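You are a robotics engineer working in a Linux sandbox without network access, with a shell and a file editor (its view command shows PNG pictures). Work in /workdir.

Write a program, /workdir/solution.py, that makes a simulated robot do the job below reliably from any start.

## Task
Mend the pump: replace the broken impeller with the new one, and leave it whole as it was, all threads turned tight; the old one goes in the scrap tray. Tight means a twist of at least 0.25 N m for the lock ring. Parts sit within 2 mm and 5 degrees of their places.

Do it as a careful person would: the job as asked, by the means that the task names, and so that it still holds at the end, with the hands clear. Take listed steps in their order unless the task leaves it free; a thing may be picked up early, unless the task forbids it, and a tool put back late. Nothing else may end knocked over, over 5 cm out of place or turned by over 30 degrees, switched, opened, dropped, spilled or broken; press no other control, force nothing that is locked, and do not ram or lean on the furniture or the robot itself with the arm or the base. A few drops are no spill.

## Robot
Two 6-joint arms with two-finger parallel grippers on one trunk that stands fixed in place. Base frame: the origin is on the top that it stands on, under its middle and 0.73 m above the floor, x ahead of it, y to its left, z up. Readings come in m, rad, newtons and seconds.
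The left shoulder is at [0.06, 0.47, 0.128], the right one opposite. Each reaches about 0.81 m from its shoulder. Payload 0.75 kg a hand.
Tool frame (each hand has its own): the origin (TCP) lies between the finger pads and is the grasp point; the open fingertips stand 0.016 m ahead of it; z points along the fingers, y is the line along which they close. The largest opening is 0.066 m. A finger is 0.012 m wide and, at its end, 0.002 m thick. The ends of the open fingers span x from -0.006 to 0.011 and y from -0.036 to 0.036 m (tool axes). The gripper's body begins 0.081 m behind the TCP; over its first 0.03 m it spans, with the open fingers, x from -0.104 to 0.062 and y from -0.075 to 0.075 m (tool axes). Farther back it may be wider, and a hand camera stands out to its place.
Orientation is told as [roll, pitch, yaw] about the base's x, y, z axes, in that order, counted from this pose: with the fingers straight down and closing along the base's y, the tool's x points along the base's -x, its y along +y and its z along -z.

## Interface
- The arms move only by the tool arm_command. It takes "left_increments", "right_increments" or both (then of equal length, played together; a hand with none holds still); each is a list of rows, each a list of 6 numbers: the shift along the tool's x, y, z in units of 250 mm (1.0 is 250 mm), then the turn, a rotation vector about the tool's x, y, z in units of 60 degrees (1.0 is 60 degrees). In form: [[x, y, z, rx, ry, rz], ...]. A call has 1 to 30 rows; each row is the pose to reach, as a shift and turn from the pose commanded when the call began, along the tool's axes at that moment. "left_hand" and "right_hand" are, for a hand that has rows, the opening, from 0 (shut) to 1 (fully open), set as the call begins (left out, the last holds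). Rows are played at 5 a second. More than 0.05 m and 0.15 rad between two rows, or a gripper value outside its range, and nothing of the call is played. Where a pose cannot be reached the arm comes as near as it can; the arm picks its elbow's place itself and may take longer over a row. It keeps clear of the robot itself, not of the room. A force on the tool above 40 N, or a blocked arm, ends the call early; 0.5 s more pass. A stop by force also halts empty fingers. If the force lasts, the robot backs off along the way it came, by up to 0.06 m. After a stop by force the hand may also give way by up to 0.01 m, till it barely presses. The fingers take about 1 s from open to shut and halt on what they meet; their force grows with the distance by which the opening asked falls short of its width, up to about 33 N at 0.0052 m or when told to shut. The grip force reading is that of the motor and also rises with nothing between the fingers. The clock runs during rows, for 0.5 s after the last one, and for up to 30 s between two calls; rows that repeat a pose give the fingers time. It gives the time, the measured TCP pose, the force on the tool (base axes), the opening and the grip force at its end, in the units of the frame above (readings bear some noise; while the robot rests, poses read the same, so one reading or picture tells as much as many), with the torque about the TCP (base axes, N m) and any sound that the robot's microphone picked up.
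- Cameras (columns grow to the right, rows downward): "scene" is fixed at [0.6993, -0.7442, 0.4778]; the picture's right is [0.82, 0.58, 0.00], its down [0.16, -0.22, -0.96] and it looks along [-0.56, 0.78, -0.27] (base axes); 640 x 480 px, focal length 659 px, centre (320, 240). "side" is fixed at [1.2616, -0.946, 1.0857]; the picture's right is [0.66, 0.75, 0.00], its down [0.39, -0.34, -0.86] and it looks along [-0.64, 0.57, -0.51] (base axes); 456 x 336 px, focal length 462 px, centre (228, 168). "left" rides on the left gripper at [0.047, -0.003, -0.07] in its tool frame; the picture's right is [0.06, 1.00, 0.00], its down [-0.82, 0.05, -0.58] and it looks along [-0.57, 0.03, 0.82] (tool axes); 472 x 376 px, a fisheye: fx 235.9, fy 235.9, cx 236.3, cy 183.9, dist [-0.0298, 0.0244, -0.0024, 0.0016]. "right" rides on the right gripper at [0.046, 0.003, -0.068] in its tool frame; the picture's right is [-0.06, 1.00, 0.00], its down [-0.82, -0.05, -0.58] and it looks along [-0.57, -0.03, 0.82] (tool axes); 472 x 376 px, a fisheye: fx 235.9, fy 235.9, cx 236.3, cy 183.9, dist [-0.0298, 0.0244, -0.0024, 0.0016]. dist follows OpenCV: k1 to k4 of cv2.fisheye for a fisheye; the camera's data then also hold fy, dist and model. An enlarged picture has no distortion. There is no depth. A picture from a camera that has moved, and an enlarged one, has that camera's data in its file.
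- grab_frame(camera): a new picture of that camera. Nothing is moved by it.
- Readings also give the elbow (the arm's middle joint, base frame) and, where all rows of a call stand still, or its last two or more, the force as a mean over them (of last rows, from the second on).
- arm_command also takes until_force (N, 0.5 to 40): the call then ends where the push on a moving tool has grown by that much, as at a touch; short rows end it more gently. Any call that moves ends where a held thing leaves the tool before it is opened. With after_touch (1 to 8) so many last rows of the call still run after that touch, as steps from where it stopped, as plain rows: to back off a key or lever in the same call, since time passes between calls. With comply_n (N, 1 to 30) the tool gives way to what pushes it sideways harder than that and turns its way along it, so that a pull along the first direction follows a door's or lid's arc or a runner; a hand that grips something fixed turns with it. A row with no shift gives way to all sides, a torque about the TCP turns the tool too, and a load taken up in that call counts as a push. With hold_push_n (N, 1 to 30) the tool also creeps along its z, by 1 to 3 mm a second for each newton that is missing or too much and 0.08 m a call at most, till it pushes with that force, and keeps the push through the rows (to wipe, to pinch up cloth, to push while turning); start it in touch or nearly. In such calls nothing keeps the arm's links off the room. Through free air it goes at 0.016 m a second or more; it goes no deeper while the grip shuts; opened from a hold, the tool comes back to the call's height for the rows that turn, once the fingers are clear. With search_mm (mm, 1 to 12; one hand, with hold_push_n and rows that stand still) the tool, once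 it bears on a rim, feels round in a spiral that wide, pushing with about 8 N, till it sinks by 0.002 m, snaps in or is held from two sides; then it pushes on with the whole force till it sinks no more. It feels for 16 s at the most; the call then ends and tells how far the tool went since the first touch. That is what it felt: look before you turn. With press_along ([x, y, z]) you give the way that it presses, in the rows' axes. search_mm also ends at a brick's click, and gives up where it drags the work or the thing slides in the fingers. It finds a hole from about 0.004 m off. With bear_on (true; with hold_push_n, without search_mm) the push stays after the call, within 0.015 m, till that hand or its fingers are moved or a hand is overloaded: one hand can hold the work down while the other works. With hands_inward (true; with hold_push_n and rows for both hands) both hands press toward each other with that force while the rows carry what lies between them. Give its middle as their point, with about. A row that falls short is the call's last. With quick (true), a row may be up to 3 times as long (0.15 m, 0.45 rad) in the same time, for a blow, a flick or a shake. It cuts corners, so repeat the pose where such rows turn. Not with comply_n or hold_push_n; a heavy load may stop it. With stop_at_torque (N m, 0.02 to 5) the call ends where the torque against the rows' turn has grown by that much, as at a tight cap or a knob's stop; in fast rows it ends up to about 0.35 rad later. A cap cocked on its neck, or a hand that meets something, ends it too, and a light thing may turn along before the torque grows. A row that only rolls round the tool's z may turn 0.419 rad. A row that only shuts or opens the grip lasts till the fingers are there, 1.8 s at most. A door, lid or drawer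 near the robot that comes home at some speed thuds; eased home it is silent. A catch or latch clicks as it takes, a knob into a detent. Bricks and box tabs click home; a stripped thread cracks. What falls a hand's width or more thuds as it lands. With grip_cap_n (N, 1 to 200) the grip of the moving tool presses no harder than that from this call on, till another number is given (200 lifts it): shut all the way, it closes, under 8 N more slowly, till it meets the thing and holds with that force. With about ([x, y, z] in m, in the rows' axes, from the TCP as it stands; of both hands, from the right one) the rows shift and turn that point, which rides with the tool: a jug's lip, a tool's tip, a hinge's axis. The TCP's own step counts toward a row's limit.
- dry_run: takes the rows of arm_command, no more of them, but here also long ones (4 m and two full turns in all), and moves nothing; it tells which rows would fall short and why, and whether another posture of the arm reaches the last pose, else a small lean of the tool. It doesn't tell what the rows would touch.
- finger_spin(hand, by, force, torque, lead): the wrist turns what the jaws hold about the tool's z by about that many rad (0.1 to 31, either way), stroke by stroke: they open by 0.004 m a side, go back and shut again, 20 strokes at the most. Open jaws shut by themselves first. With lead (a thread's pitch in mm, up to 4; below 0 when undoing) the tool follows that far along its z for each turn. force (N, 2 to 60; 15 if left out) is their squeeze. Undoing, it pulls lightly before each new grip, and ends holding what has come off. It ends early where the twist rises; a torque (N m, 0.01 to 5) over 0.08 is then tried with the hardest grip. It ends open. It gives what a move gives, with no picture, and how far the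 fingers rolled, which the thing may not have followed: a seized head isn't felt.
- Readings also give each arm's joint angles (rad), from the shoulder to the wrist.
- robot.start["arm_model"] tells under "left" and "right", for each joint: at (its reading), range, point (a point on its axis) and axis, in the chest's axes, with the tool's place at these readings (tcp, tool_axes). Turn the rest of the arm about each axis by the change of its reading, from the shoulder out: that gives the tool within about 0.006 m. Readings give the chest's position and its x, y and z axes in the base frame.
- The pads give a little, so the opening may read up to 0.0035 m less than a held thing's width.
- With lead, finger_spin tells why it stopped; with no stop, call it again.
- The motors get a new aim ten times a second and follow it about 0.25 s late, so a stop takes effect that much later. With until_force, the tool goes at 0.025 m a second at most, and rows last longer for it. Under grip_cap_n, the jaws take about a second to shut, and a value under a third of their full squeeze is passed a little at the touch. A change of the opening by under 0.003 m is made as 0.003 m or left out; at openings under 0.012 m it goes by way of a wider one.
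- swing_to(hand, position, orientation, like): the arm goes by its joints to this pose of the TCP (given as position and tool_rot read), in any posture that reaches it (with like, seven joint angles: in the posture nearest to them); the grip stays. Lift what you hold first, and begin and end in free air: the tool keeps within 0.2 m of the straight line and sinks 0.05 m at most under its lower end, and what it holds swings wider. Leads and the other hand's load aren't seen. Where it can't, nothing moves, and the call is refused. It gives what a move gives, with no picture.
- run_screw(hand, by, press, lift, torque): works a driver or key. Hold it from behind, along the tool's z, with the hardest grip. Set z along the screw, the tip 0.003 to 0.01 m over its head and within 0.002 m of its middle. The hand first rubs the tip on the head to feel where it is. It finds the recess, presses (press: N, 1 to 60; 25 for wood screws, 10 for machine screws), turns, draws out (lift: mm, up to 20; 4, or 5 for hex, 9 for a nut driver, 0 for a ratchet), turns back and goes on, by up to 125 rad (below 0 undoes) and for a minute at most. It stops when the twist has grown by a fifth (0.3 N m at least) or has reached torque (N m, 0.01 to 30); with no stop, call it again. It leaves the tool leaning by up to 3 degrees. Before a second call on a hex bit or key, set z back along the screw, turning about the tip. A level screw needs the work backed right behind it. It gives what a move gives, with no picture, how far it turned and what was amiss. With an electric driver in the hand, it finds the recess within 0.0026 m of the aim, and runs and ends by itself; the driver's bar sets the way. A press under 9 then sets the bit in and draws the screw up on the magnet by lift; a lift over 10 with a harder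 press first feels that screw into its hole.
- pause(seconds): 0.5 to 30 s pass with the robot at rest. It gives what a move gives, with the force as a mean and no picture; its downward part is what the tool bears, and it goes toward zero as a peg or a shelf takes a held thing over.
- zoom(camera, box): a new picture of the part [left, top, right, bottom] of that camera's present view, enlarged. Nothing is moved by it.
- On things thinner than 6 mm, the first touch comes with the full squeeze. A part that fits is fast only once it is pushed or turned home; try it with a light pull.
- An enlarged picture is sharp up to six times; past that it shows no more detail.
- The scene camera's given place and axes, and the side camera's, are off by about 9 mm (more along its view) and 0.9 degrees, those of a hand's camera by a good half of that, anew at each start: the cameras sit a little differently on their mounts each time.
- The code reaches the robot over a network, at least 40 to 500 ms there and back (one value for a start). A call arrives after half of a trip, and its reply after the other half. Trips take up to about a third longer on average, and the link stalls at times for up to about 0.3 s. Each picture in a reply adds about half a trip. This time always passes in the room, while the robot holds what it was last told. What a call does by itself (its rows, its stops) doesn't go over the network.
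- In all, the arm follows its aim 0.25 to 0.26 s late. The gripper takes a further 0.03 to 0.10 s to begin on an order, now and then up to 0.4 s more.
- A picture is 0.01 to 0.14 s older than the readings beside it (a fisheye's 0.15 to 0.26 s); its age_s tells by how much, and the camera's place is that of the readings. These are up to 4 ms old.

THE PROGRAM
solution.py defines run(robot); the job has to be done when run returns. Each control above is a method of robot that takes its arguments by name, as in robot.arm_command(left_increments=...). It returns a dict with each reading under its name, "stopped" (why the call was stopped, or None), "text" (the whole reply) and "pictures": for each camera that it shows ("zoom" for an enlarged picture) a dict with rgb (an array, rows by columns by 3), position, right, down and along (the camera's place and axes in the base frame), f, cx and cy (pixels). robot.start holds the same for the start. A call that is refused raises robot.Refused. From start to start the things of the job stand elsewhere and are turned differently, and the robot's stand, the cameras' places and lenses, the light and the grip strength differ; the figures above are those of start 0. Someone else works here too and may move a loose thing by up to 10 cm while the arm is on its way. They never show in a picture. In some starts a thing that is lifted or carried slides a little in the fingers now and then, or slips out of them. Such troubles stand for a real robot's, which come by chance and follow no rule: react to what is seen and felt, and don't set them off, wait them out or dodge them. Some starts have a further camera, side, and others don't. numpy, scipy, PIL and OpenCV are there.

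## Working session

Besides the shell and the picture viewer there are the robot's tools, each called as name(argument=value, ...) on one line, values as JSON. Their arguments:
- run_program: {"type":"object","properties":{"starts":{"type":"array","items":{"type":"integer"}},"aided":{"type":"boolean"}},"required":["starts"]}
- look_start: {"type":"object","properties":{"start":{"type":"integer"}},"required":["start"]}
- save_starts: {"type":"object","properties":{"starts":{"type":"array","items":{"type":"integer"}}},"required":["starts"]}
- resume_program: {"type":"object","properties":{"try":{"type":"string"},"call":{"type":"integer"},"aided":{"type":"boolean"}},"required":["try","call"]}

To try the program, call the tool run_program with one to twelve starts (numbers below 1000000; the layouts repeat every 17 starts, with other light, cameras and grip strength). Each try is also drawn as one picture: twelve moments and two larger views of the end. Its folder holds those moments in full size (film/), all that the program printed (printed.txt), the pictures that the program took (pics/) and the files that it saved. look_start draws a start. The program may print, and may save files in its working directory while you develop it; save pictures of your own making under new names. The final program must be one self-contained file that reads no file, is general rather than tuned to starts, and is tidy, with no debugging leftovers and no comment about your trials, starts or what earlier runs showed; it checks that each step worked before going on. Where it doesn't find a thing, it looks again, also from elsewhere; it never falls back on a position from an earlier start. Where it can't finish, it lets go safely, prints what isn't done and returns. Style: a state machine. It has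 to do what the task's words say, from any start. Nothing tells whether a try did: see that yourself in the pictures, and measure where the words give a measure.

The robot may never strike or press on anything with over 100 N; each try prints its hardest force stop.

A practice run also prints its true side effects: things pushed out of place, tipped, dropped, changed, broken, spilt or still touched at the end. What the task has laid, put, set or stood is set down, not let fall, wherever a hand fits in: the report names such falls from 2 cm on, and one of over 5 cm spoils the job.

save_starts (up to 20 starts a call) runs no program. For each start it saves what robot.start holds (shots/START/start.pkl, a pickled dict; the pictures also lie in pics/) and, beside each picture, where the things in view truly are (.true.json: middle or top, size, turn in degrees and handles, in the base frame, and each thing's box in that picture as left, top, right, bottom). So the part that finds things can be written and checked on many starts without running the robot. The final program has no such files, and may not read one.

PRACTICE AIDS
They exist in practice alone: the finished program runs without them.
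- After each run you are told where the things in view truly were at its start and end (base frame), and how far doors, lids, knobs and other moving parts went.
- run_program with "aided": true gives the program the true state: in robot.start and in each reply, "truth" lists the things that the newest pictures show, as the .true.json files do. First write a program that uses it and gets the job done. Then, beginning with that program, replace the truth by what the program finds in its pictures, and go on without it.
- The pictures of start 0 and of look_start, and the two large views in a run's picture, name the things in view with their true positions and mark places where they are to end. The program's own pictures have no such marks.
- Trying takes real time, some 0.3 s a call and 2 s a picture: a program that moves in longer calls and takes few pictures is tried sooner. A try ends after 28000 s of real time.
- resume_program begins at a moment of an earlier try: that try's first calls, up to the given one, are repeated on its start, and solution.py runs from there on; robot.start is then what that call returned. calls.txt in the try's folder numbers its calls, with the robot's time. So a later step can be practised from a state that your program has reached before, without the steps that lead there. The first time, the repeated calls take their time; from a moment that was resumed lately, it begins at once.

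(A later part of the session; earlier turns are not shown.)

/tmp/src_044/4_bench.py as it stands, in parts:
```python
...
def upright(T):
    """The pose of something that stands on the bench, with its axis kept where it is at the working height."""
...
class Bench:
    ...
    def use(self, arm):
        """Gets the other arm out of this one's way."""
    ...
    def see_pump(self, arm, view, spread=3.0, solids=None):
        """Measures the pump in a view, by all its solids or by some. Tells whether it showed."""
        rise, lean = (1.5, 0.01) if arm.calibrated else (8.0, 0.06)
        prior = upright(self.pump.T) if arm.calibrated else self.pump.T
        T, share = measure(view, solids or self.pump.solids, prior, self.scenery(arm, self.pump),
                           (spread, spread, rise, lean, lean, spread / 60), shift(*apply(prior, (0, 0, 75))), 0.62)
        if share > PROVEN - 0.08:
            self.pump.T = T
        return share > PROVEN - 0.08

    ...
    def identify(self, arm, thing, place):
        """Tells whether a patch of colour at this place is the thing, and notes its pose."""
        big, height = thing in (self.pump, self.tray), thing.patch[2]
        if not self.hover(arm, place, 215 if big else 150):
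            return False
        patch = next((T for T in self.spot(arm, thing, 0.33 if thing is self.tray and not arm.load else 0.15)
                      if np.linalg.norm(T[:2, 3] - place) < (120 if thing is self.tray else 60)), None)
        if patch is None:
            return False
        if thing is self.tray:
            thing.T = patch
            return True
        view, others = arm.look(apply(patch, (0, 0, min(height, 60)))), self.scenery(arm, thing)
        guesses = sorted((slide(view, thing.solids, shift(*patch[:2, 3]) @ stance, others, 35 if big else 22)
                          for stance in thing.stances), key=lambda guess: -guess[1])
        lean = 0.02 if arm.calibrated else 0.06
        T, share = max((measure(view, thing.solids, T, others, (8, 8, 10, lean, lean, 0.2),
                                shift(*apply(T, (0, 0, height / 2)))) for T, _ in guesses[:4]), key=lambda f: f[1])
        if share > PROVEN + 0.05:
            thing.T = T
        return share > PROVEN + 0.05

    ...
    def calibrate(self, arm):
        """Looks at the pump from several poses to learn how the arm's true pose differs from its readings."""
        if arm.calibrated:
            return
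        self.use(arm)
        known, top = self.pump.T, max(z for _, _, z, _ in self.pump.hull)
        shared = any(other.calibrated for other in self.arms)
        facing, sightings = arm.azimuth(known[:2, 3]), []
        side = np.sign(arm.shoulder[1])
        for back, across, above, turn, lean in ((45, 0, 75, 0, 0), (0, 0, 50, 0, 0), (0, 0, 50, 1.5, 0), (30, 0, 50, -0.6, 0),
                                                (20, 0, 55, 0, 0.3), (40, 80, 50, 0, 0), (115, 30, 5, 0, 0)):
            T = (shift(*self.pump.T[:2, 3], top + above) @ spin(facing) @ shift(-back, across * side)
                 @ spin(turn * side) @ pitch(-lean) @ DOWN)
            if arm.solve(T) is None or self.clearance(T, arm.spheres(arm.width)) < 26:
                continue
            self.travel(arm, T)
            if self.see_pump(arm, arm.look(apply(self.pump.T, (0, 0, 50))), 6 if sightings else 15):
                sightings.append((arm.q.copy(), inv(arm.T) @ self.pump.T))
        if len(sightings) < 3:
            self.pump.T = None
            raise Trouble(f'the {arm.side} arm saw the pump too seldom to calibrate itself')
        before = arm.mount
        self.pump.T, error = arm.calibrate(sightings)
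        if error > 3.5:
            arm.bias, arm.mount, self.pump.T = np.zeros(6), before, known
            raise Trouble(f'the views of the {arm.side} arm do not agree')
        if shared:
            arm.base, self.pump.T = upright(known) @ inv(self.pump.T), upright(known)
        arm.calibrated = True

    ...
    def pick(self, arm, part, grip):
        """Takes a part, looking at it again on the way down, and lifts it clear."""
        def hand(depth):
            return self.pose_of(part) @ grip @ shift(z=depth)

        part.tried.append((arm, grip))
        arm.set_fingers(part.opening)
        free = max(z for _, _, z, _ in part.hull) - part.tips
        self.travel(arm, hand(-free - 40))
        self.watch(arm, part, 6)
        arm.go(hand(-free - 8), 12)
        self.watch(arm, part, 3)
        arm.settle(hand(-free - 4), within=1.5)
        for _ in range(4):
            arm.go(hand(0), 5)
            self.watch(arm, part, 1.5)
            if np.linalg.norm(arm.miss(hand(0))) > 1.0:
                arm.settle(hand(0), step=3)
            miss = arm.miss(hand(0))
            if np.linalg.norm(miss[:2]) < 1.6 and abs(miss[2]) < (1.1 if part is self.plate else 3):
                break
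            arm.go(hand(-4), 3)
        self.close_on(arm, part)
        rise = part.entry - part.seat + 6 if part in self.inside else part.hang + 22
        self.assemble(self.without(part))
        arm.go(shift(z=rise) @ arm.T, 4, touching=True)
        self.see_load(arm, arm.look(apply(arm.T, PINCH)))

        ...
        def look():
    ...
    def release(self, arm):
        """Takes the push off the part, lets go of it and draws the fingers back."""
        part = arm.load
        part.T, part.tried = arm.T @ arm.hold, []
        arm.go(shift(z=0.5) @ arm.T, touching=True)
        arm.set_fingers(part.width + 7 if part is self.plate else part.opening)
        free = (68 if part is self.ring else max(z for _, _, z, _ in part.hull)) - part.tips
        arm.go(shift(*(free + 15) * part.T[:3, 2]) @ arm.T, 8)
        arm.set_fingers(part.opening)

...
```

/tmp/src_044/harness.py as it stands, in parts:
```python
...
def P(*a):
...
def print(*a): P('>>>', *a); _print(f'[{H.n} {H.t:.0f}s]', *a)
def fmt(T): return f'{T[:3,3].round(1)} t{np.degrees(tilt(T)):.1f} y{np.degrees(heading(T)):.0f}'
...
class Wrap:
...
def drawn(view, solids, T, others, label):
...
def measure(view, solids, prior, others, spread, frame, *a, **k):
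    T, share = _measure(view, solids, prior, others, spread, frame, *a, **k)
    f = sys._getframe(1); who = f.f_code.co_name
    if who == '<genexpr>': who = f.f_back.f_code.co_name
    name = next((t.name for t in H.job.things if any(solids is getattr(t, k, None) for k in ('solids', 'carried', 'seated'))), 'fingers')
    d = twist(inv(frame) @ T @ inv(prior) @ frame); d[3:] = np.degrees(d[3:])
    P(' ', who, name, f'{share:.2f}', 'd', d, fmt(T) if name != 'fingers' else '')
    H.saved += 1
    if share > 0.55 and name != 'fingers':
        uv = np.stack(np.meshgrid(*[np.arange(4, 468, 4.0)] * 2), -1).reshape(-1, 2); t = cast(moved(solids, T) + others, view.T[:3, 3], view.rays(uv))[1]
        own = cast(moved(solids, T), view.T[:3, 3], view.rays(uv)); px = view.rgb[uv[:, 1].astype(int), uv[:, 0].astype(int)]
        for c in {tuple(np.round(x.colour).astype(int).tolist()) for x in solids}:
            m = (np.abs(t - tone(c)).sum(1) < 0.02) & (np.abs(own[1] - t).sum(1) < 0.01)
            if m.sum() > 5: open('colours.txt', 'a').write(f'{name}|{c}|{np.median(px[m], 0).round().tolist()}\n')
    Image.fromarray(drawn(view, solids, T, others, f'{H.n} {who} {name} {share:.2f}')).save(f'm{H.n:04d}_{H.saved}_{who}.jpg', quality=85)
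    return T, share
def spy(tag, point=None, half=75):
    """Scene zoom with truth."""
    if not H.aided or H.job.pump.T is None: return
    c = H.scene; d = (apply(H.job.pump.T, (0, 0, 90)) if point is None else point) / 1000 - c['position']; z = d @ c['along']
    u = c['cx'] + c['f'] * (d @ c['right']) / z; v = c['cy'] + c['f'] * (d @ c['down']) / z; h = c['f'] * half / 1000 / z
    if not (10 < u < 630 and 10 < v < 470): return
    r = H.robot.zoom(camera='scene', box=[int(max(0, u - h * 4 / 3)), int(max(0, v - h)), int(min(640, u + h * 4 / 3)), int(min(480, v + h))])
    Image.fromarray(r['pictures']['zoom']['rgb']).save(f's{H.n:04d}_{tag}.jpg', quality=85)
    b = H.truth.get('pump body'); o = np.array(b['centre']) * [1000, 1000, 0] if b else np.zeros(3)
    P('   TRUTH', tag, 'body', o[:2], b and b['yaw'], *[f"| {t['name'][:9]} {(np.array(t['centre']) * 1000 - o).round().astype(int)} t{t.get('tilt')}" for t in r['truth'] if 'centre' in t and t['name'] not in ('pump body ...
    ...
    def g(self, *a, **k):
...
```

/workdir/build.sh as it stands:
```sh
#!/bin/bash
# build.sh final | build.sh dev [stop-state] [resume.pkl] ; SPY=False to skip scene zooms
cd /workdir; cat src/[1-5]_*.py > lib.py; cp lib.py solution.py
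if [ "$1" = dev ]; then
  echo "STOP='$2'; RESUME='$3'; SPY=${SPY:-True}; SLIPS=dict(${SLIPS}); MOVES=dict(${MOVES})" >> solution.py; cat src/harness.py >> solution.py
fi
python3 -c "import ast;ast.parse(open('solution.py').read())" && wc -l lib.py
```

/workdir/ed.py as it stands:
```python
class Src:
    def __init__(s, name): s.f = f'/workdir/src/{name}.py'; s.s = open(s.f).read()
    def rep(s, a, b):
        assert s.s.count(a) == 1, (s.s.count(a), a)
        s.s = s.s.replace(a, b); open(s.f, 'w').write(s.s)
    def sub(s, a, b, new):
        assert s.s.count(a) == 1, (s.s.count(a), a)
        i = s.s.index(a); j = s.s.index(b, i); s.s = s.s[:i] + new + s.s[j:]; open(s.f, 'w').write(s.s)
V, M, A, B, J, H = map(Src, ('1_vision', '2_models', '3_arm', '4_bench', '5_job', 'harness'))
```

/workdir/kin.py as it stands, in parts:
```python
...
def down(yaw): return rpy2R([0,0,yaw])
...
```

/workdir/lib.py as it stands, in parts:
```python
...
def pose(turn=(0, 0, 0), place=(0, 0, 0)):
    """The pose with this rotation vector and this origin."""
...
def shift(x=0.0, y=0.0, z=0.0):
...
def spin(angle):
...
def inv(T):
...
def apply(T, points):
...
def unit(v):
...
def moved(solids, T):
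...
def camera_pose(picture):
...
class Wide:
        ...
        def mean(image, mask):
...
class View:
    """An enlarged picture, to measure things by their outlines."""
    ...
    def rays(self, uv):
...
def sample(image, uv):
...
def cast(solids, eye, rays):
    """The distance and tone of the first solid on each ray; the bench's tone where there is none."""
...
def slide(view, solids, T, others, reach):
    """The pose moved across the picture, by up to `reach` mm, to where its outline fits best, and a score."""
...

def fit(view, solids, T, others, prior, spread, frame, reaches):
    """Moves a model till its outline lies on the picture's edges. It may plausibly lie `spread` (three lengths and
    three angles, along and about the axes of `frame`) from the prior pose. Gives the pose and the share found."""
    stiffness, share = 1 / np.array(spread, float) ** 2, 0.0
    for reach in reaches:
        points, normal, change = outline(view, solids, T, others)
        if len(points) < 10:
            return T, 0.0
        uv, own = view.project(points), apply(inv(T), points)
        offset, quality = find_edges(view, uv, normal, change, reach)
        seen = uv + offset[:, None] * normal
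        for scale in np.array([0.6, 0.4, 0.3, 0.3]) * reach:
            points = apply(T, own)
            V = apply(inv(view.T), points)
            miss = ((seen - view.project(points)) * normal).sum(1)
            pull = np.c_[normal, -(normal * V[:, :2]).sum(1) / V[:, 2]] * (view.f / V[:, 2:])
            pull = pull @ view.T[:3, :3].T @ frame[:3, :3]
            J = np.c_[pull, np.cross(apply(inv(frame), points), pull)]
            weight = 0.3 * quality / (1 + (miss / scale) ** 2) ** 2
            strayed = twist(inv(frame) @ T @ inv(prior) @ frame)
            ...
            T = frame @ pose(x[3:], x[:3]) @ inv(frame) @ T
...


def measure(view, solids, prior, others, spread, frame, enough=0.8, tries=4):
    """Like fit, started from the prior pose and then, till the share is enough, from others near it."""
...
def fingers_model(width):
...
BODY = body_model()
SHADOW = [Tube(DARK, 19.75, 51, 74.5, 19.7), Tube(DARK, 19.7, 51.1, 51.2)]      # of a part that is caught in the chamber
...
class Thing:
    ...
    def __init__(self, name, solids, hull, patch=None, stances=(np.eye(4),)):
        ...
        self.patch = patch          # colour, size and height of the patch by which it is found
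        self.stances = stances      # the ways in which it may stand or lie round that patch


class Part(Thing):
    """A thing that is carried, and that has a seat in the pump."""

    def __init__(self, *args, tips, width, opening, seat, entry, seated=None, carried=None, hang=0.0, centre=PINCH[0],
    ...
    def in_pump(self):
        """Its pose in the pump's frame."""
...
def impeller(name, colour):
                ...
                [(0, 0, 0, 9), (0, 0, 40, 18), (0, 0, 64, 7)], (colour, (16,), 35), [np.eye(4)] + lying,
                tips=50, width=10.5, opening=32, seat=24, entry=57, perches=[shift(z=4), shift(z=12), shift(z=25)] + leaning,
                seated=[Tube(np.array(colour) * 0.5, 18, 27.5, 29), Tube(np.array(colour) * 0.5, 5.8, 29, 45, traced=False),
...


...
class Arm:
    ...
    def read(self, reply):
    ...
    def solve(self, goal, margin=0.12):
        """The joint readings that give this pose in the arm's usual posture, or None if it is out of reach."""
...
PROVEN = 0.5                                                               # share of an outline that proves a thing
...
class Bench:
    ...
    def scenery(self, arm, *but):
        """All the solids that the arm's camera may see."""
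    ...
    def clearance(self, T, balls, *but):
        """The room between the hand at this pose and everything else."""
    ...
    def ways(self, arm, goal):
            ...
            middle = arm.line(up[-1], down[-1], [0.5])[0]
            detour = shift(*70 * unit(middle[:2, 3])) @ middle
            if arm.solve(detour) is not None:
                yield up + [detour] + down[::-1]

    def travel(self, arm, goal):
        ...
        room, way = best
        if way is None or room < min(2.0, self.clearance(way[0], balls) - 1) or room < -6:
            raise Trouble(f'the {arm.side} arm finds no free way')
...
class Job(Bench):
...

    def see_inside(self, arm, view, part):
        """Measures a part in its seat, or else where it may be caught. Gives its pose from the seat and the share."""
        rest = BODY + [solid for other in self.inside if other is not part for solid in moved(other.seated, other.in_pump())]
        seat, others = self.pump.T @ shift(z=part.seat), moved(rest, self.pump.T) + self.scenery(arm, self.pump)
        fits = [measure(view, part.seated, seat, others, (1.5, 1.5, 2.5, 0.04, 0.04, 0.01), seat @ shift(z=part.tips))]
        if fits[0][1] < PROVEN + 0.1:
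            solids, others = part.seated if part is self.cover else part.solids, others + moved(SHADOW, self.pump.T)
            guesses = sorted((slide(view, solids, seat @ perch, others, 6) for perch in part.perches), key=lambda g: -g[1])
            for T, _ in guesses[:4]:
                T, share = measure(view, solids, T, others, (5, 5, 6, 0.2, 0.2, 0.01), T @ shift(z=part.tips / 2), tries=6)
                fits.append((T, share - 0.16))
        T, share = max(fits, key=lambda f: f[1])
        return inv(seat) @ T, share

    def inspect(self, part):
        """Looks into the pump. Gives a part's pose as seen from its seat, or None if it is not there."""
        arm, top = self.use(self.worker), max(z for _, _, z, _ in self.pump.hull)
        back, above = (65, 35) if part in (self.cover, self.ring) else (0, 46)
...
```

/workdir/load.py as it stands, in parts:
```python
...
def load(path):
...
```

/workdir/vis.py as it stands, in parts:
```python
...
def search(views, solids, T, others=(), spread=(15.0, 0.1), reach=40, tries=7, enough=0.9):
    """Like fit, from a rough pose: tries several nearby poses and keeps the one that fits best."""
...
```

```bash
cd /workdir && cat > /tmp/p.py <<'EOF'
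from ed import *
V.rep('''def fit(view, solids''', '''def has_colour(view, solids, T, others):
    """Tells whether the picture shows a model's own colours where it lies, rather than those of what is behind it."""
    uv = np.stack(np.meshgrid(*[np.arange(2.0, n, 5) for n in view.size]), -1).reshape(-1, 2)
    own, behind = (cast(scene, view.T[:3, 3], view.rays(uv))[1][:, 1:] for scene in (moved(solids, T) + others, others))
    telling = np.linalg.norm(own - behind, axis=1) > 0.25
    nearness = ((sample(view.tone, uv[None])[0, :, 1:] - (own + behind) / 2) * (own - behind)).sum(1)[telling]
    return len(nearness) < 30 or (nearness > 0).mean() > 0.4


def fit(view, solids''')
M.rep("perches=[shift(z=4), shift(z=12), shift(z=25)] + leaning,", "perches=[shift(z=25)] + leaning,")
J.sub("    def see_inside(self", "    def inspect", '''    def see_inside(self, arm, view, part):
        """Measures a part in its seat, or else where it may be caught. Gives its pose from the seat and the share."""
        def attempt(solids, others, guess, spread, doubt):
            T, share = measure(view, solids, guess, others, spread, guess @ shift(z=part.tips * 0.7), tries=5)
            return inv(seat) @ T, share - doubt if share > PROVEN - 0.08 and has_colour(view, solids, T, lit) else 0.0

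        rest = BODY + [solid for other in self.inside if other is not part for solid in moved(other.seated, other.in_pump())]
        seat, lit = self.pump.T @ shift(z=part.seat), moved(rest, self.pump.T) + self.scenery(arm, self.pump)
        bright, shaded = part.seated if part is self.cover else part.solids, lit + moved(SHADOW, self.pump.T)
        snug, loose = (1.5, 1.5, 2.5, 0.04, 0.04, 0.01), (5, 5, 6, 0.2, 0.2, 0.01)
        fits = [attempt(part.seated, lit, seat, snug, 0.0), attempt(bright, shaded, seat, snug, 0.14)]
        if max(share for _, share in fits) < PROVEN + 0.1:
            guesses = sorted((slide(view, bright, seat @ perch, shaded, 6) for perch in part.perches), key=lambda g: -g[1])
            fits += [attempt(bright, shaded, T, loose, 0.16) for T, _ in guesses[:4]]
        return max(fits, key=lambda f: f[1])

''')
B.rep('''            detour = shift(*70 * unit(middle[:2, 3])) @ middle
            if arm.solve(detour) is not None:
                yield up + [detour] + down[::-1]
''', '''            for post in ((0, 0), arm.shoulder):
                detour = shift(*70 * unit(middle[:2, 3] - post)) @ middle
                if arm.solve(detour) is not None:
                    yield up + [detour] + down[::-1]
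''')
B.rep("room < min(2.0, self.clearance(way[0], balls) - 1)", "room < min(0.0, self.clearance(way[0], balls) - 1)")
H.rep("def spy(tag", '''_has_colour = has_colour
def has_colour(view, solids, T, others):
    uv = np.stack(np.meshgrid(*[np.arange(2.0, n, 5) for n in view.size]), -1).reshape(-1, 2)
    own, behind = (cast(scene, view.T[:3, 3], view.rays(uv))[1][:, 1:] for scene in (moved(solids, T) + others, others))
    telling = np.linalg.norm(own - behind, axis=1) > 0.25
    nearness = ((sample(view.tone, uv[None])[0, :, 1:] - (own + behind) / 2) * (own - behind)).sum(1)[telling]
    P('    colour', len(nearness), round(float((nearness > 0).mean()), 2) if len(nearness) else None); return _has_colour(view, solids, T, others)
def spy(tag''')
H.rep("""    if who == '<genexpr>':""", """    if who in ('<genexpr>', 'attempt'):""")
EOF
python3 /tmp/p.py && SLIPS="" ./build.sh dev && cat > t6.py <<'EOF'
"""Uncalibrated pump fits on saved pictures."""
import glob, json, sys, time, re
from load import *
from PIL import Image
def views(run):
    job = load(glob.glob(run + '/state_survey_*.pkl')[0]); log = open(run + '/log.txt').read()
    end = int(re.search(r'\[(\d+) \d+s\]   calibrated', log)[1])
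    tr = re.search(r'TRUTH \w+ body \[\s*([\d.-]+)\s+([\d.-]+)', log); truth = shift(float(tr[1]), float(tr[2]))
    for f in sorted(glob.glob(run + '/pics/*_zoom.json')):
        p = json.load(open(f)); n = int(f.split('/')[-1][:3])
        if n < 5 or n > end: continue
        p['rgb'] = np.array(Image.open(f[:-4] + 'png').convert('RGB'))
        if p['rgb'].shape[0] != p['rgb'].shape[1]: continue
        yield job, p, n, truth
if __name__ == '__main__':
    for job, p, n, truth in views('runs/044_start27'): print(n, {k: v for k, v in p.items() if k != 'rgb'}); break
    print(open('runs/044_start27/calls.txt').read()[:400]); print(sorted(glob.glob('runs/044_start27/pics/*.json'))[:30])
EOF
python3 t6.py
```

```text
1571 lib.py
5 {'position': [0.2139, -0.4147, 0.3247], 'right': [-0.2734, 0.9618, 0.0072], 'down': [0.7878, 0.2196, 0.5755], 'along': [0.5519, 0.163, -0.8177], 'f': 352.2, 'cx': 239.0, 'cy': 302.6, 'age_s': 0.236}
1 3.6 s arm_command
2 7.6 s arm_command
3 7.7 s zoom
4 8.4 s zoom
5 13.0 s arm_command
6 13.1 s grab_frame
7 15.6 s arm_command
8 16.9 s arm_command
9 17.0 s grab_frame
10 17.3 s zoom
11 24.5 s arm_command
12 27.7 s arm_command
13 27.8 s grab_frame
14 31.3 s arm_command
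15 32.7 s arm_command
16 32.8 s grab_frame
17 33.1 s zoom
18 40.1 s arm_command
19 43.1 s arm_command
20 46.1 s arm_command
21 47
['runs/044_start27/pics/000_left.json', 'runs/044_start27/pics/000_right.json', 'runs/044_start27/pics/000_scene.json', 'runs/044_start27/pics/000_side.json', 'runs/044_start27/pics/004_zoom.json', 'runs/044_start27/pics/005_zoom.json', 'runs/044_start27/pics/008_left.json', 'runs/044_start27/pics/011_left.json', 'runs/044_start27/pics/012_zoom.json', 'runs/044_start27/pics/016_left.json', 'runs/044_start27/pics/020_left.json', 'runs/044_start27/pics/021_zoom.json', 'runs/044_start27/pics/028_left.json', 'runs/044_start27/pics/032_left.json', 'runs/044_start27/pics/036_right.json', 'runs/044_start27/pics/039_right.json', 'runs/044_start27/pics/040_zoom.json', 'runs/044_start27/pics/044_zoom.json', 'runs/044_start27/pics/047_zoom.json', 'runs/044_start27/pics/050_zoom.json', 'runs/044_start27/pics/053_zoom.json', 'runs/044_start27/pics/055_zoom.json', 'runs/044_start27/pics/058_zoom.json', 'runs/044_start27/pics/060_zoom.json', 'runs/044_start27/pics/065_left.json', 'runs/044_start27/pics/069_left.json', 'runs/044_start27/pics/070_zoom.json', 'runs/044_start27/pics/074_left.json', 'runs/044_start27/pics/077_left.json', 'runs/044_start27/pics/078_zoom.json']
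```

```bash
cd /workdir && cat > t6.py <<'EOF'
"""Uncalibrated pump fits on saved pictures."""
import glob, json, sys, time, re
from load import *
from PIL import Image
def views(run):
    job = load(sorted(glob.glob(run + '/state_survey_*.pkl'), key=len)[0]); log = open(run + '/log.txt').read()
    end = int(re.search(r'\[(\d+) \d+s\]   calibrated', log)[1])
    tr = re.search(r'TRUTH \w+ body \[\s*([\d.-]+)\s+([\d.-]+)', log); truth = shift(float(tr[1]), float(tr[2]))
    calls = [int(l.split()[0]) for l in open(run + '/calls.txt') if 'zoom' in l]
    for n, f in zip(calls, sorted(glob.glob(run + '/pics/*_zoom.json'))):
        if n < 5 or n > end or not re.search(rf'\[{n} \d+s\]   (see_pump|identify) pump', log) or (n == 32 and 'start27' in run): continue
        p = json.load(open(f)); p['rgb'] = np.array(Image.open(f[:-4] + 'png').convert('RGB'))
        arm = job.arms[0]
        yield job, View(p, camera_pose(p) @ inv(arm.told_mount) @ arm.mount), n, truth, arm
rng = np.random.default_rng(1)
for run in sys.argv[1:]:
    res = {}
    for job, v, n, truth, arm in views(run):
        hand = moved(fingers_model(66), v.T @ inv(arm.mount)); S = job.pump.solids
        prior = shift(*rng.normal(size=2) * 6) @ truth @ spin(rng.normal() * 0.08)
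        def plain(): return measure(v, S, prior, hand, (15, 15, 8, .06, .06, .25), shift(*apply(prior, (0, 0, 75))), 0.62)
        def top(): return measure(v, S, prior, hand, (15, 15, 8, .09, .09, .2), shift(*apply(prior, (0, 0, 140))), 0.62, 10)
        def grid():
            fr = shift(*apply(prior, (0, 0, 140)))
            g = sorted((slide(v, S, fr @ pose((a, b, 0)) @ inv(fr) @ prior, hand, 35) for a in (0, -.09, .09) for b in (0, -.09, .09)), key=lambda g: -g[1])
            return max((fit(v, S, T, hand, prior, (15, 15, 8, .08, .08, .2), fr, (12, 8, 5, 3, 2)) for T, _ in g[:3]), key=lambda f: f[1])
        for f in (plain, top, grid):
            t = time.process_time(); T, s = f(); res.setdefault(f.__name__, []).append((s, time.process_time() - t))
    print(run)
    for k, r in res.items(): print(f'  {k:6}', ' '.join(f'{s:.2f}' for s, _ in r), f'cpu {np.mean([t for _, t in r]):.1f}')
EOF
python3 t6.py runs/044_start27 runs/044_start30 runs/044_start205 > /tmp/o1 & python3 t6.py runs/044_start20{1,2,3,7,9} > /tmp/o2; wait; cat /tmp/o1 /tmp/o2
```

```text
runs/044_start27
  plain  0.66 0.33 0.63 0.62 0.43 0.69 0.26 0.64 0.20 0.68 0.28 0.60 0.32 0.63 0.34 0.30 0.50 0.43 cpu 0.7
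  top    0.65 0.67 0.65 0.62 0.72 0.68 0.37 0.66 0.60 0.67 0.65 0.60 0.62 0.64 0.34 0.56 0.66 0.58 cpu 1.3
  grid   0.65 0.66 0.65 0.62 0.71 0.70 0.63 0.67 0.41 0.66 0.65 0.61 0.62 0.65 0.65 0.55 0.66 0.51 cpu 1.0
runs/044_start30
  plain  0.69 0.62 0.66 0.70 0.64 0.57 0.79 0.62 cpu 0.6
  top    0.69 0.62 0.67 0.69 0.63 0.58 0.80 0.62 cpu 0.8
  grid   0.69 0.62 0.68 0.69 0.64 0.58 0.80 0.62 cpu 1.0
runs/044_start205
  plain  0.66 0.60 0.63 0.70 0.62 0.57 0.57 0.63 cpu 0.7
  top    0.66 0.61 0.63 0.70 0.63 0.58 0.58 0.63 cpu 1.0
  grid   0.67 0.61 0.63 0.70 0.63 0.58 0.57 0.63 cpu 1.0
runs/044_start201
  plain  0.58 0.55 0.64 0.69 0.52 0.53 0.57 0.57 cpu 0.8
  top    0.58 0.55 0.65 0.70 0.53 0.57 0.57 0.57 cpu 1.7
  grid   0.58 0.54 0.66 0.69 0.52 0.56 0.56 0.58 cpu 1.0
runs/044_start202
  plain  0.70 0.67 0.74 0.70 0.68 0.61 0.73 0.64 cpu 0.4
  top    0.70 0.67 0.75 0.70 0.70 0.61 0.66 0.64 cpu 0.5
  grid   0.70 0.68 0.75 0.70 0.69 0.62 0.72 0.65 cpu 1.0
runs/044_start203
  plain  0.69 0.57 0.66 0.69 0.66 0.58 0.66 0.64 cpu 0.4
  top    0.69 0.56 0.66 0.68 0.65 0.58 0.66 0.64 cpu 0.7
  grid   0.70 0.56 0.67 0.69 0.66 0.58 0.69 0.64 cpu 0.9
runs/044_start207
  plain  0.38 0.70 0.67 0.68 0.71 0.33 0.62 0.69 cpu 0.8
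  top    0.72 0.70 0.45 0.68 0.69 0.43 0.63 0.69 cpu 1.1
  grid   0.72 0.70 0.53 0.68 0.69 0.66 0.62 0.70 cpu 1.0
runs/044_start209
  plain  0.66 0.55 0.68 0.68 0.65 0.59 0.64 0.65 cpu 0.4
  top    0.66 0.54 0.67 0.68 0.65 0.58 0.62 0.64 cpu 0.8
  grid   0.66 0.57 0.69 0.68 0.65 0.58 0.65 0.65 cpu 1.0
```

```bash
cd /workdir && cat > /tmp/p.py <<'EOF'
from ed import *
V.s += '''

def measure_leaning(view, solids, prior, others, frame):
    """Like fit, for a camera that may look some degrees off: started from several leans about a frame's origin."""
    leans = (frame @ pose((a, b, 0)) @ inv(frame) @ prior for a in (0, -0.09, 0.09) for b in (0, -0.09, 0.09))
    guesses = sorted((slide(view, solids, T, others, 35) for T in leans), key=lambda guess: -guess[1])
    return max((fit(view, solids, T, others, prior, (15, 15, 8, 0.08, 0.08, 0.2), frame, (12, 8, 5, 3, 2))
                for T, _ in guesses[:3]), key=lambda f: f[1])
'''
V.rep('def measure_leaning', 'def measure_leaning')
B.sub("        rise, lean = (1.5, 0.01) if arm.calibrated", "        if share > PROVEN - 0.08:", '''        prior, solids, others = upright(self.pump.T), solids or self.pump.solids, self.scenery(arm, self.pump)
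        if arm.calibrated:
            T, share = measure(view, solids, prior, others, (spread, spread, 1.5, 0.01, 0.01, spread / 60),
                               shift(*apply(prior, (0, 0, 75))), 0.62)
        else:
            T, share = measure_leaning(view, solids, prior, others, shift(*apply(prior, (0, 0, self.pump.top - 12))))
''')
B.sub("        lean = 0.02 if arm.calibrated else 0.06", "        if share > PROVEN + 0.05:", '''        if arm.calibrated:
            fits = [measure(view, thing.solids, T, others, (8, 8, 10, 0.02, 0.02, 0.2), shift(*apply(T, (0, 0, height / 2))))
                    for T, _ in guesses[:4]]
        else:
            fits = [measure_leaning(view, thing.solids, T, others, shift(*apply(T, (0, 0, height)))) for T, _ in guesses[:4]]
        T, share = max(fits, key=lambda f: f[1])
''')
M.rep('''        self.stances = stances      # the ways in which it may stand or lie round that patch
''', '''        self.stances = stances      # the ways in which it may stand or lie round that patch

    @property
    def top(self):
        return max(z for _, _, z, _ in self.hull)
''')
B.rep("known, top = self.pump.T, max(z for _, _, z, _ in self.pump.hull)", "known, top = self.pump.T, self.pump.top")
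B.rep("free = max(z for _, _, z, _ in part.hull) - part.tips", "free = part.top - part.tips")
B.rep("free = (68 if part is self.ring else max(z for _, _, z, _ in part.hull)) - part.tips", "free = (self.cover if part is self.ring else part).top - part.tips")
B.rep("arm.look(apply(self.pump.T, (0, 0, 50))), 6 if sightings else 15):", "arm.look(apply(self.pump.T, (0, 0, 50)))):")
J.rep("arm, top = self.use(self.worker), max(z for _, _, z, _ in self.pump.hull)", "arm, top = self.use(self.worker), self.pump.top")
H.rep("_has_colour = has_colour", '''_measure_leaning = measure_leaning
def measure_leaning(view, solids, prior, others, frame):
    T, share = _measure_leaning(view, solids, prior, others, frame); P('  see_pump pump', f'{share:.2f}', 'leaning', fmt(T)); H.saved += 1
    Image.fromarray(drawn(view, solids, T, others, f'{H.n} leaning {share:.2f}')).save(f'm{H.n:04d}_{H.saved}_leaning.jpg', quality=85)
    return T, share
_has_colour = has_colour''')
EOF
python3 /tmp/p.py && SLIPS="" ./build.sh dev fit_plate /workdir/runs/044_start202/state_fit_new_220.pkl; grep -n "def see_pump" -A14 src/4_bench.py
```

```text
1588 lib.py
159:    def see_pump(self, arm, view, spread=3.0, solids=None):
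160-        """Measures the pump in a view, by all its solids or by some. Tells whether it showed."""
161-        prior, solids, others = upright(self.pump.T), solids or self.pump.solids, self.scenery(arm, self.pump)
162-        if arm.calibrated:
163-            T, share = measure(view, solids, prior, others, (spread, spread, 1.5, 0.01, 0.01, spread / 60),
164-                               shift(*apply(prior, (0, 0, 75))), 0.62)
165-        else:
166-            T, share = measure_leaning(view, solids, prior, others, shift(*apply(prior, (0, 0, self.pump.top - 12))))
167-        if share > PROVEN - 0.08:
168-            self.pump.T = T
169-        return share > PROVEN - 0.08
170-
171-    def see(self, arm, view, thing, spread):
172-        """Measures a thing on the bench in a view. Tells whether it showed."""
173-        if thing is self.pump:
```

resume_program(try="044_start202", call=220, aided=true)

```text
start 202: the program ran to its end; ended at 516 s after 53 calls; force stops 0; side effects: none; picture: runs/045_start202/film.png
truly, at the start (base frame, m): new impeller middle [0.042, -0.093, 0.041], turned 92.0 degrees; pump cover middle [0.135, 0.05, 0.105], turned 90.0 degrees; lock ring middle [0.135, 0.05, 0.082], turned 90.0 degrees; inlet strainer middle [0.135, 0.05, 0.133], turned 90.0 degrees; scrap tray top [0.024, 0.259, 0.004], turned 105.0 degrees; scrap tray middle [0.024, 0.259, 0.018], turned 105.0 degrees
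truly, at the end (base frame, m): new impeller middle [0.134, 0.05, 0.056], turned -137.0 degrees; wear plate middle [0.034, 0.086, 0.01], turned 89.0 degrees; sealing ring middle [0.034, 0.086, 0.011], turned 89.0 degrees; pump cover middle [0.169, 0.181, 0.021], turned 88.0 degrees; lock ring middle [0.168, 0.18, 0.015], turned -95.0 degrees; inlet strainer middle [0.169, 0.181, 0.049], turned 88.0 degrees; broken impeller middle [0.023, 0.266, 0.036], turned 91.0 degrees; scrap tray top [0.024, 0.259, 0.004], turned 105.0 degrees; pump body middle [0.135, 0.05, 0.038], turned 90.0 degrees; scrap tray middle [0.024, 0.259, 0.018], turned 105.0 degrees; pump parts board middle [0.014, -0.213, 0.019], turned 92.0 degrees; pump leaflet middle [-0.249, 0.034, 0.133], turned 90.0 degrees
[273 515s] end cpu 13
```

```bash
cd /workdir && grep "see_inside\|colour\|inspected\|>>>" runs/045_start202/log.txt | sed 's/  */ /g' | cut -c1-120
```

```text
[224 404s] see_inside new impeller 0.10 d [ 0.7 -0.1 0.1 -0.1 0.6 -0. ] [128.8 48. 24.9] t0.6 y-0
[224 404s] see_inside new impeller 0.22 d [-0.6 0.6 -0.8 0.1 -0.2 -0. ] [127.9 48.8 23.9] t0.2 y-0
[224 404s] see_inside new impeller 0.17 d [ 2. -0.3 0.4 1.5 -2.4 0. ] [140.3 36.6 57.7] t31.6 y-4
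[224 404s] see_inside new impeller 0.10 d [ 4.8 -0.9 1.8 -4.6 -1.1 0.2] [130.3 41.6 52.2] t4.6 y-0
[224 404s] see_inside new impeller 0.26 d [-0.4 0.8 1.1 -5.2 2.6 0. ] [124.9 29.1 58.9] t36.1 y-0
[224 404s] see_inside new impeller 0.29 d [ 0.6 5.8 1.6 2.8 -0.6 0. ] [128.1 46.6 52.4] t28.5 y-3
[226 410s] see_inside new impeller 0.10 d [ 0.5 0.1 0.4 -0.1 0.2 0. ] [129.1 48.1 25. ] t0.4 y-1
[226 410s] see_inside new impeller 0.18 d [-0. 0.2 -0.2 0. 0. -0. ] [128.7 48.2 24.4] t0.3 y-1
[226 410s] see_inside new impeller 0.19 d [ -1.4 -13.1 2.7 -2.1 -2.3 -0. ] [136.5 36.5 59.3] t33.6 y-5
[226 410s] see_inside new impeller 0.22 d [ 2.6 -10.1 4.3 -11.1 -6.5 -0. ] [142.1 38.2 61.8] t38.6 y-7
[226 410s] see_inside new impeller 0.26 d [-4.3 5.6 -1. 5.7 3.5 -0. ] [128.5 61.5 51.7] t30.5 y5
[226 410s] see_inside new impeller 0.30 d [-8.4 11.5 3.8 5.1 16.3 0. ] [120.2 46.7 48.9] t17.2 y-4
[226 410s] inspected new impeller False
[273 515s] see_inside new impeller 0.65 d [-0.9 0. 0.4 0.1 0.7 0. ] [127.2 48.3 24.9] t0.6 y-0
[273 515s] colour 188 0.85
[273 515s] see_inside new impeller 0.81 d [-0.5 -0.4 -0.3 -0.2 -0.2 -0. ] [128.2 47.8 24.1] t0.2 y-0
[273 515s] colour 185 0.68
[273 515s] inspected new impeller (array([-0.5, -0.3, -0.3]), np.float64(0.2))
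[273 515s] >>> end cpu 13
```

```bash
cd /workdir && SLIPS="open_top=(5,40),remove_plate=(15,45),scrap_old=(20,55),fit_new=(15,45),fit_plate=(15,45),fit_top=(15,50)" ./build.sh dev
```

```text
1588 lib.py
```

run_program(starts=[27,30,200,210,211,212,213,214], aided=true)

```text
start 27: the program ran to its end; ended at 1074 s after 599 calls; force stops 0; side effects: none; picture: runs/046_start27/film.png
truly, at the start (base frame, m): new impeller middle [0.162, -0.207, 0.041], turned 111.0 degrees; pump cover middle [0.185, 0.0, 0.105], turned 90.0 degrees; slip ring middle [0.185, 0.0, 0.09], turned 90.0 degrees; lock ring middle [0.185, 0.0, 0.082], turned 90.0 degrees; inlet strainer middle [0.185, 0.0, 0.133], turned 90.0 degrees; scrap tray top [0.148, 0.263, 0.004], turned 79.0 degrees; pump body middle [0.185, 0.0, 0.038], turned 90.0 degrees; scrap tray middle [0.148, 0.263, 0.018], turned 79.0 degrees; pump parts board middle [0.107, -0.233, 0.019], turned 91.0 degrees
truly, at the end (base frame, m): new impeller middle [0.185, 0.001, 0.056], turned 106.0 degrees; sealing ring middle [0.185, 0.0, 0.081], turned 94.0 degrees; pump cover middle [0.186, 0.001, 0.105], turned 84.0 degrees; slip ring middle [0.185, 0.001, 0.09], turned 84.0 degrees; lock ring middle [0.185, 0.001, 0.082], turned 144.0 degrees; inlet strainer middle [0.186, 0.001, 0.133], turned 84.0 degrees; broken impeller middle [0.144, 0.267, 0.036], turned 93.0 degrees; scrap tray top [0.148, 0.263, 0.004], turned 79.0 degrees; scrap tray middle [0.148, 0.263, 0.018], turned 79.0 degrees; pump parts board middle [0.107, -0.233, 0.019], turned 91.0 degrees
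[117 203s] open_top: the lock ring slipped out of the fingers (injected)
[173 298s] remove_plate: the wear plate slipped out of the fingers (injected)
[218 363s] scrap_old: the old impeller slipped out of the fingers (injected)
[283 486s] fit_new: the new impeller slipped out of the fingers (injected)
[356 622s] fit_plate: the wear plate slipped out of the fingers (injected)
[379 662s] fit_plate: the wear plate slipped out of the fingers
[442 773s] fit_top: the cover slipped out of the fingers (injected)
[444 774s] letting go: a pose is out of reach of the right arm
[599 1074s] The pump is mended.
[599 1074s] end cpu 126

start 30: the program ran to its end; ended at 768 s after 302 calls; force stops 0; side effects: none; picture: runs/046_start30/film.png
truly, at the start (base frame, m): new impeller middle [0.123, -0.18, 0.041], turned -160.0 degrees; pump cover middle [0.135, 0.05, 0.105], turned 90.0 degrees; lock ring middle [0.135, 0.05, 0.082], turned 90.0 degrees; inlet strainer middle [0.135, 0.05, 0.133], turned 90.0 degrees; scrap tray top [0.047, 0.278, 0.004], turned 89.0 degrees; scrap tray middle [0.047, 0.278, 0.018], turned 89.0 degrees
truly, at the end (base frame, m): new impeller middle [0.123, -0.18, 0.041], turned -160.0 degrees; wear plate middle [0.185, 0.185, 0.01], turned 90.0 degrees; sealing ring middle [0.185, 0.186, 0.011], turned 90.0 degrees; pump cover middle [0.017, 0.099, 0.021], turned 90.0 degrees; lock ring middle [0.016, 0.098, 0.015], turned 55.0 degrees; inlet strainer middle [0.017, 0.099, 0.049], turned 90.0 degrees; broken impeller middle [0.135, 0.05, 0.056], turned 84.0 degrees; scrap tray top [0.047, 0.278, 0.004], turned 89.0 degrees; scrap tray middle [0.047, 0.278, 0.018], turned 89.0 degrees; pump parts board middle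 [0.043, -0.2, 0.019], turned 89.0 degrees; pump body middle [0.135, 0.051, 0.038], turned 90.0 degrees
[117 248s] open_top: the lock ring slipped out of the fingers (injected)
[136 290s] open_top: the lock ring slipped out of the fingers
[186 396s] remove_plate: the wear plate slipped out of the fingers (injected)
[230 482s] scrap_old: the old impeller slipped out of the fingers (injected)
[280 609s] scrap_old: the old impeller is out of reach
[287 652s] scrap_old: the old impeller is out of reach
[294 694s] scrap_old: the old impeller is out of reach
[301 736s] scrap_old: the old impeller is out of reach
[302 736s] Not done: the pump is open and the old impeller is not in the scrap tray.
[302 736s] end cpu 260

start 200: the program ran to its end; ended at 1128 s after 562 calls; force stops 0; side effects: none; picture: runs/046_start200/film.png
truly, at the start (base frame, m): new impeller middle [0.123, -0.18, 0.041], turned -160.0 degrees; pump cover middle [0.135, 0.05, 0.105], turned 90.0 degrees; lock ring middle [0.135, 0.05, 0.082], turned 90.0 degrees; inlet strainer middle [0.135, 0.05, 0.133], turned 90.0 degrees; scrap tray top [0.047, 0.278, 0.004], turned 89.0 degrees; scrap tray middle [0.047, 0.278, 0.018], turned 89.0 degrees; pump body middle [0.135, 0.05, 0.038], turned 90.0 degrees
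truly, at the end (base frame, m): new impeller middle [0.135, 0.05, 0.056], turned -162.0 degrees; wear plate middle [0.135, 0.05, 0.08], turned 91.0 degrees; sealing ring middle [0.135, 0.05, 0.081], turned 90.0 degrees; pump cover middle [0.135, 0.05, 0.105], turned 80.0 degrees; slip ring middle [0.135, 0.05, 0.09], turned 66.0 degrees; lock ring middle [0.135, 0.05, 0.082], turned 150.0 degrees; inlet strainer middle [0.135, 0.05, 0.133], turned 80.0 degrees; broken impeller middle [0.049, 0.313, 0.036], turned 86.0 degrees; scrap tray top [0.047, 0.278, 0.004], turned 89.0 degrees; scrap tray middle [0.047, 0.278, 0.018], turned 89.0 degrees; pump parts board middle [0.043, -0.2, 0.019], turned 89.0 degrees
[115 226s] open_top: the lock ring slipped out of the fingers (injected)
[166 327s] remove_plate: the wear plate slipped out of the fingers (injected)
[212 407s] scrap_old: the old impeller slipped out of the fingers (injected)
[284 553s] fit_new: the new impeller slipped out of the fingers (injected)
[348 691s] fit_plate: the wear plate slipped out of the fingers (injected)
[413 819s] fit_top: the cover slipped out of the fingers (injected)
[562 1127s] The pump is mended.
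[562 1127s] end cpu 103

start 210: the program ran to its end; ended at 869 s after 483 calls; force stops 0; side effects: none; picture: runs/046_start210/film.png
truly, at the start (base frame, m): new impeller middle [0.087, -0.183, 0.041], turned -174.0 degrees; pump cover middle [0.185, 0.05, 0.105], turned 90.0 degrees; lock ring middle [0.185, 0.05, 0.082], turned 90.0 degrees; inlet strainer middle [0.185, 0.05, 0.133], turned 90.0 degrees; scrap tray top [0.074, 0.264, 0.004], turned 96.0 degrees; scrap tray middle [0.074, 0.264, 0.018], turned 96.0 degrees; pump body middle [0.185, 0.05, 0.038], turned 90.0 degrees
truly, at the end (base frame, m): new impeller middle [0.087, -0.183, 0.041], turned -174.0 degrees; wear plate middle [0.22, 0.187, 0.01], turned 93.0 degrees; sealing ring middle [0.22, 0.187, 0.011], turned 93.0 degrees; pump cover middle [0.067, 0.097, 0.021], turned 89.0 degrees; lock ring middle [0.066, 0.096, 0.015], turned -14.0 degrees; inlet strainer middle [0.067, 0.097, 0.049], turned 89.0 degrees; broken impeller middle [0.185, 0.051, 0.056], turned 84.0 degrees; scrap tray top [0.074, 0.264, 0.004], turned 96.0 degrees; pump parts board middle [0.095, -0.218, 0.019], turned 93.0 degrees; pump body middle [0.185, 0.05, 0.038], turned 90.0 degrees; scrap tray middle [0.074, 0.264, 0.018], turned 96.0 degrees; pump leaflet middle [-0.197, 0.087, 0.133], turned 90.0 degrees
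[117 195s] open_top: the lock ring slipped out of the fingers (injected)
[156 263s] open_top: the cover is not where it was
[181 306s] remove_plate: the wear plate slipped out of the fingers (injected)
[231 378s] scrap_old: the old impeller slipped out of the fingers (injected)
[304 522s] scrap_old: the old impeller is nowhere to be seen
[364 635s] scrap_old: the old impeller is nowhere to be seen
[418 744s] scrap_old: the old impeller is nowhere to be seen
[481 865s] scrap_old: the old impeller is nowhere to be seen
[483 869s] Not done: the pump is open and the old impeller is not in the scrap tray.
[483 869s] end cpu 141

start 211: the program ran to its end; ended at 911 s after 497 calls; force stops 0; side effects: none; picture: runs/046_start211/film.png
truly, at the start (base frame, m): new impeller middle [0.167, -0.229, 0.041], turned -178.0 degrees; pump cover middle [0.185, 0.05, 0.105], turned 90.0 degrees; slip ring middle [0.185, 0.05, 0.09], turned 90.0 degrees; lock ring middle [0.185, 0.05, 0.082], turned 90.0 degrees; inlet strainer middle [0.185, 0.05, 0.133], turned 90.0 degrees; scrap tray top [0.071, 0.242, 0.004], turned 76.0 degrees; pump body middle [0.185, 0.05, 0.038], turned 90.0 degrees; scrap tray middle [0.071, 0.242, 0.018], turned 76.0 degrees; pump parts board middle [0.077, -0.223, 0.019], turned 95.0 degrees
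truly, at the end (base frame, m): new impeller middle [0.167, -0.229, 0.041], turned -178.0 degrees; wear plate middle [0.073, 0.071, 0.01], turned 89.0 degrees; sealing ring middle [0.074, 0.071, 0.011], turned 88.0 degrees; pump cover middle [0.204, 0.179, 0.021], turned 95.0 degrees; lock ring middle [0.205, 0.179, 0.015], turned -19.0 degrees; inlet strainer middle [0.204, 0.179, 0.049], turned 95.0 degrees; broken impeller middle [0.186, 0.052, 0.056], turned 95.0 degrees; scrap tray top [0.071, 0.242, 0.004], turned 76.0 degrees; pump parts board middle [0.077, -0.223, 0.019], turned 95.0 degrees; pump body middle [0.185, 0.051, 0.038], turned 90.0 degrees; scrap tray middle [0.071, 0.242, 0.018], turned 76.0 degrees; pump leaflet middle [-0.197, 0.068, 0.133], turned 89.0 degrees
[114 203s] open_top: the lock ring slipped out of the fingers (injected)
[165 294s] remove_plate: the wear plate slipped out of the fingers (injected)
[212 364s] scrap_old: the old impeller slipped out of the fingers (injected)
[289 516s] scrap_old: the old impeller is nowhere to be seen
[358 648s] scrap_old: the old impeller is nowhere to be seen
[427 779s] scrap_old: the old impeller is nowhere to be seen
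[495 907s] scrap_old: the old impeller is nowhere to be seen
[497 911s] Not done: the pump is open and the old impeller is not in the scrap tray.
[497 911s] end cpu 155

start 212: the program ran to its end; ended at 888 s after 404 calls; force stops 0; side effects: dp impeller on the floor; picture: runs/046_start212/film.png
truly, at the start (base frame, m): new impeller middle [0.274, -0.194, 0.018], turned 89.0 degrees; pump cover middle [0.185, 0.05, 0.105], turned 90.0 degrees; slip ring middle [0.185, 0.05, 0.09], turned 90.0 degrees; lock ring middle [0.185, 0.05, 0.082], turned 90.0 degrees; inlet strainer middle [0.185, 0.05, 0.133], turned 90.0 degrees; scrap tray top [0.158, 0.288, 0.004], turned 112.0 degrees; pump body middle [0.185, 0.05, 0.038], turned 90.0 degrees; scrap tray middle [0.158, 0.288, 0.018], turned 112.0 degrees; pump parts board middle [0.071, -0.214, 0.019], turned 84.0 degrees
truly, at the end (base frame, m): new impeller middle [0.823, -0.149, -0.712], turned 178.0 degrees; wear plate middle [0.037, 0.195, 0.01], turned 92.0 degrees; sealing ring middle [0.037, 0.195, 0.011], turned 89.0 degrees; pump cover middle [0.068, 0.098, 0.021], turned 91.0 degrees; lock ring middle [0.069, 0.097, 0.015], turned -16.0 degrees; inlet strainer middle [0.068, 0.098, 0.049], turned 91.0 degrees; broken impeller middle [0.156, 0.291, 0.036], turned 103.0 degrees; scrap tray top [0.158, 0.288, 0.004], turned 112.0 degrees; scrap tray middle [0.158, 0.288, 0.018], turned 112.0 degrees; pump body middle [0.184, 0.051, 0.038], turned 91.0 degrees; pump parts board middle [0.071, -0.214, 0.019], turned 84.0 degrees
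[118 251s] open_top: the lock ring slipped out of the fingers (injected)
[166 353s] remove_plate: the wear plate slipped out of the fingers (injected)
[221 458s] scrap_old: the old impeller slipped out of the fingers (injected)
[292 614s] fit_new: the new impeller slipped out of the fingers (injected)
[322 690s] fit_new: the new impeller is nowhere to be seen
[349 756s] fit_new: the new impeller is nowhere to be seen
[376 821s] fit_new: the new impeller is nowhere to be seen
[403 886s] fit_new: the new impeller is nowhere to be seen
[404 886s] Not done: the pump is open and has no impeller.
[404 886s] end cpu 99

start 213: the program ran to its end; ended at 1129 s after 550 calls; force stops 0; side effects: none; picture: runs/046_start213/film.png
truly, at the start (base frame, m): new impeller middle [0.21, -0.165, 0.041], turned -73.0 degrees; pump cover middle [0.185, 0.05, 0.105], turned 90.0 degrees; lock ring middle [0.185, 0.05, 0.082], turned 90.0 degrees; inlet strainer middle [0.185, 0.05, 0.133], turned 90.0 degrees; scrap tray top [0.089, 0.238, 0.004], turned 85.0 degrees; pump body middle [0.185, 0.05, 0.038], turned 90.0 degrees; scrap tray middle [0.089, 0.238, 0.018], turned 85.0 degrees; pump parts board middle [0.074, -0.201, 0.019], turned 91.0 degrees
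truly, at the end (base frame, m): new impeller middle [0.185, 0.05, 0.056], turned 18.0 degrees; wear plate middle [0.184, 0.05, 0.08], turned 86.0 degrees; sealing ring middle [0.184, 0.05, 0.081], turned 86.0 degrees; pump cover middle [0.185, 0.049, 0.105], turned 89.0 degrees; slip ring middle [0.185, 0.05, 0.09], turned 89.0 degrees; lock ring middle [0.185, 0.05, 0.082], turned 146.0 degrees; inlet strainer middle [0.185, 0.049, 0.133], turned 89.0 degrees; broken impeller middle [0.087, 0.247, 0.036], turned 109.0 degrees; scrap tray top [0.089, 0.238, 0.004], turned 85.0 degrees; scrap tray middle [0.089, 0.238, 0.018], turned 85.0 degrees; pump parts board middle [0.074, -0.201, 0.019], turned 91.0 degrees; pump body middle [0.185, 0.05, 0.038], turned 90.0 degrees
[112 219s] open_top: the lock ring slipped out of the fingers (injected)
[164 320s] remove_plate: the wear plate slipped out of the fingers (injected)
[209 396s] scrap_old: the old impeller slipped out of the fingers (injected)
[274 524s] fit_new: the new impeller slipped out of the fingers (injected)
[340 676s] fit_plate: the wear plate slipped out of the fingers (injected)
[404 830s] fit_top: the cover slipped out of the fingers (injected)
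[550 1129s] The pump is mended.
[550 1129s] end cpu 118

start 214: the program ran to its end; ended at 1036 s after 573 calls; force stops 0; side effects: none; picture: runs/046_start214/film.png
truly, at the start (base frame, m): new impeller middle [0.162, -0.207, 0.041], turned 111.0 degrees; pump cover middle [0.185, 0.0, 0.105], turned 90.0 degrees; slip ring middle [0.185, 0.0, 0.09], turned 90.0 degrees; lock ring middle [0.185, 0.0, 0.082], turned 90.0 degrees; inlet strainer middle [0.185, 0.0, 0.133], turned 90.0 degrees; scrap tray top [0.148, 0.263, 0.004], turned 79.0 degrees; pump body middle [0.185, 0.0, 0.038], turned 90.0 degrees; pump parts board middle [0.107, -0.233, 0.019], turned 91.0 degrees; scrap tray middle [0.148, 0.263, 0.018], turned 79.0 degrees
truly, at the end (base frame, m): new impeller middle [0.185, 0.001, 0.056], turned 106.0 degrees; pump cover middle [0.185, 0.001, 0.105], turned 96.0 degrees; slip ring middle [0.185, 0.001, 0.09], turned 84.0 degrees; lock ring middle [0.185, 0.0, 0.082], turned 149.0 degrees; inlet strainer middle [0.185, 0.001, 0.133], turned 96.0 degrees; broken impeller middle [0.149, 0.266, 0.036], turned 93.0 degrees; scrap tray top [0.148, 0.263, 0.004], turned 79.0 degrees; scrap tray middle [0.148, 0.263, 0.018], turned 79.0 degrees; pump parts board middle [0.107, -0.233, 0.019], turned 91.0 degrees
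[114 198s] open_top: the lock ring slipped out of the fingers (injected)
[163 288s] remove_plate: the wear plate slipped out of the fingers (injected)
[208 353s] scrap_old: the old impeller slipped out of the fingers (injected)
[281 479s] fit_new: the new impeller slipped out of the fingers (injected)
[343 598s] fit_plate: the wear plate slipped out of the fingers (injected)
[411 722s] fit_top: the cover slipped out of the fingers (injected)
[413 724s] letting go: a pose is out of reach of the right arm
[573 1036s] The pump is mended.
[573 1036s] end cpu 104
```

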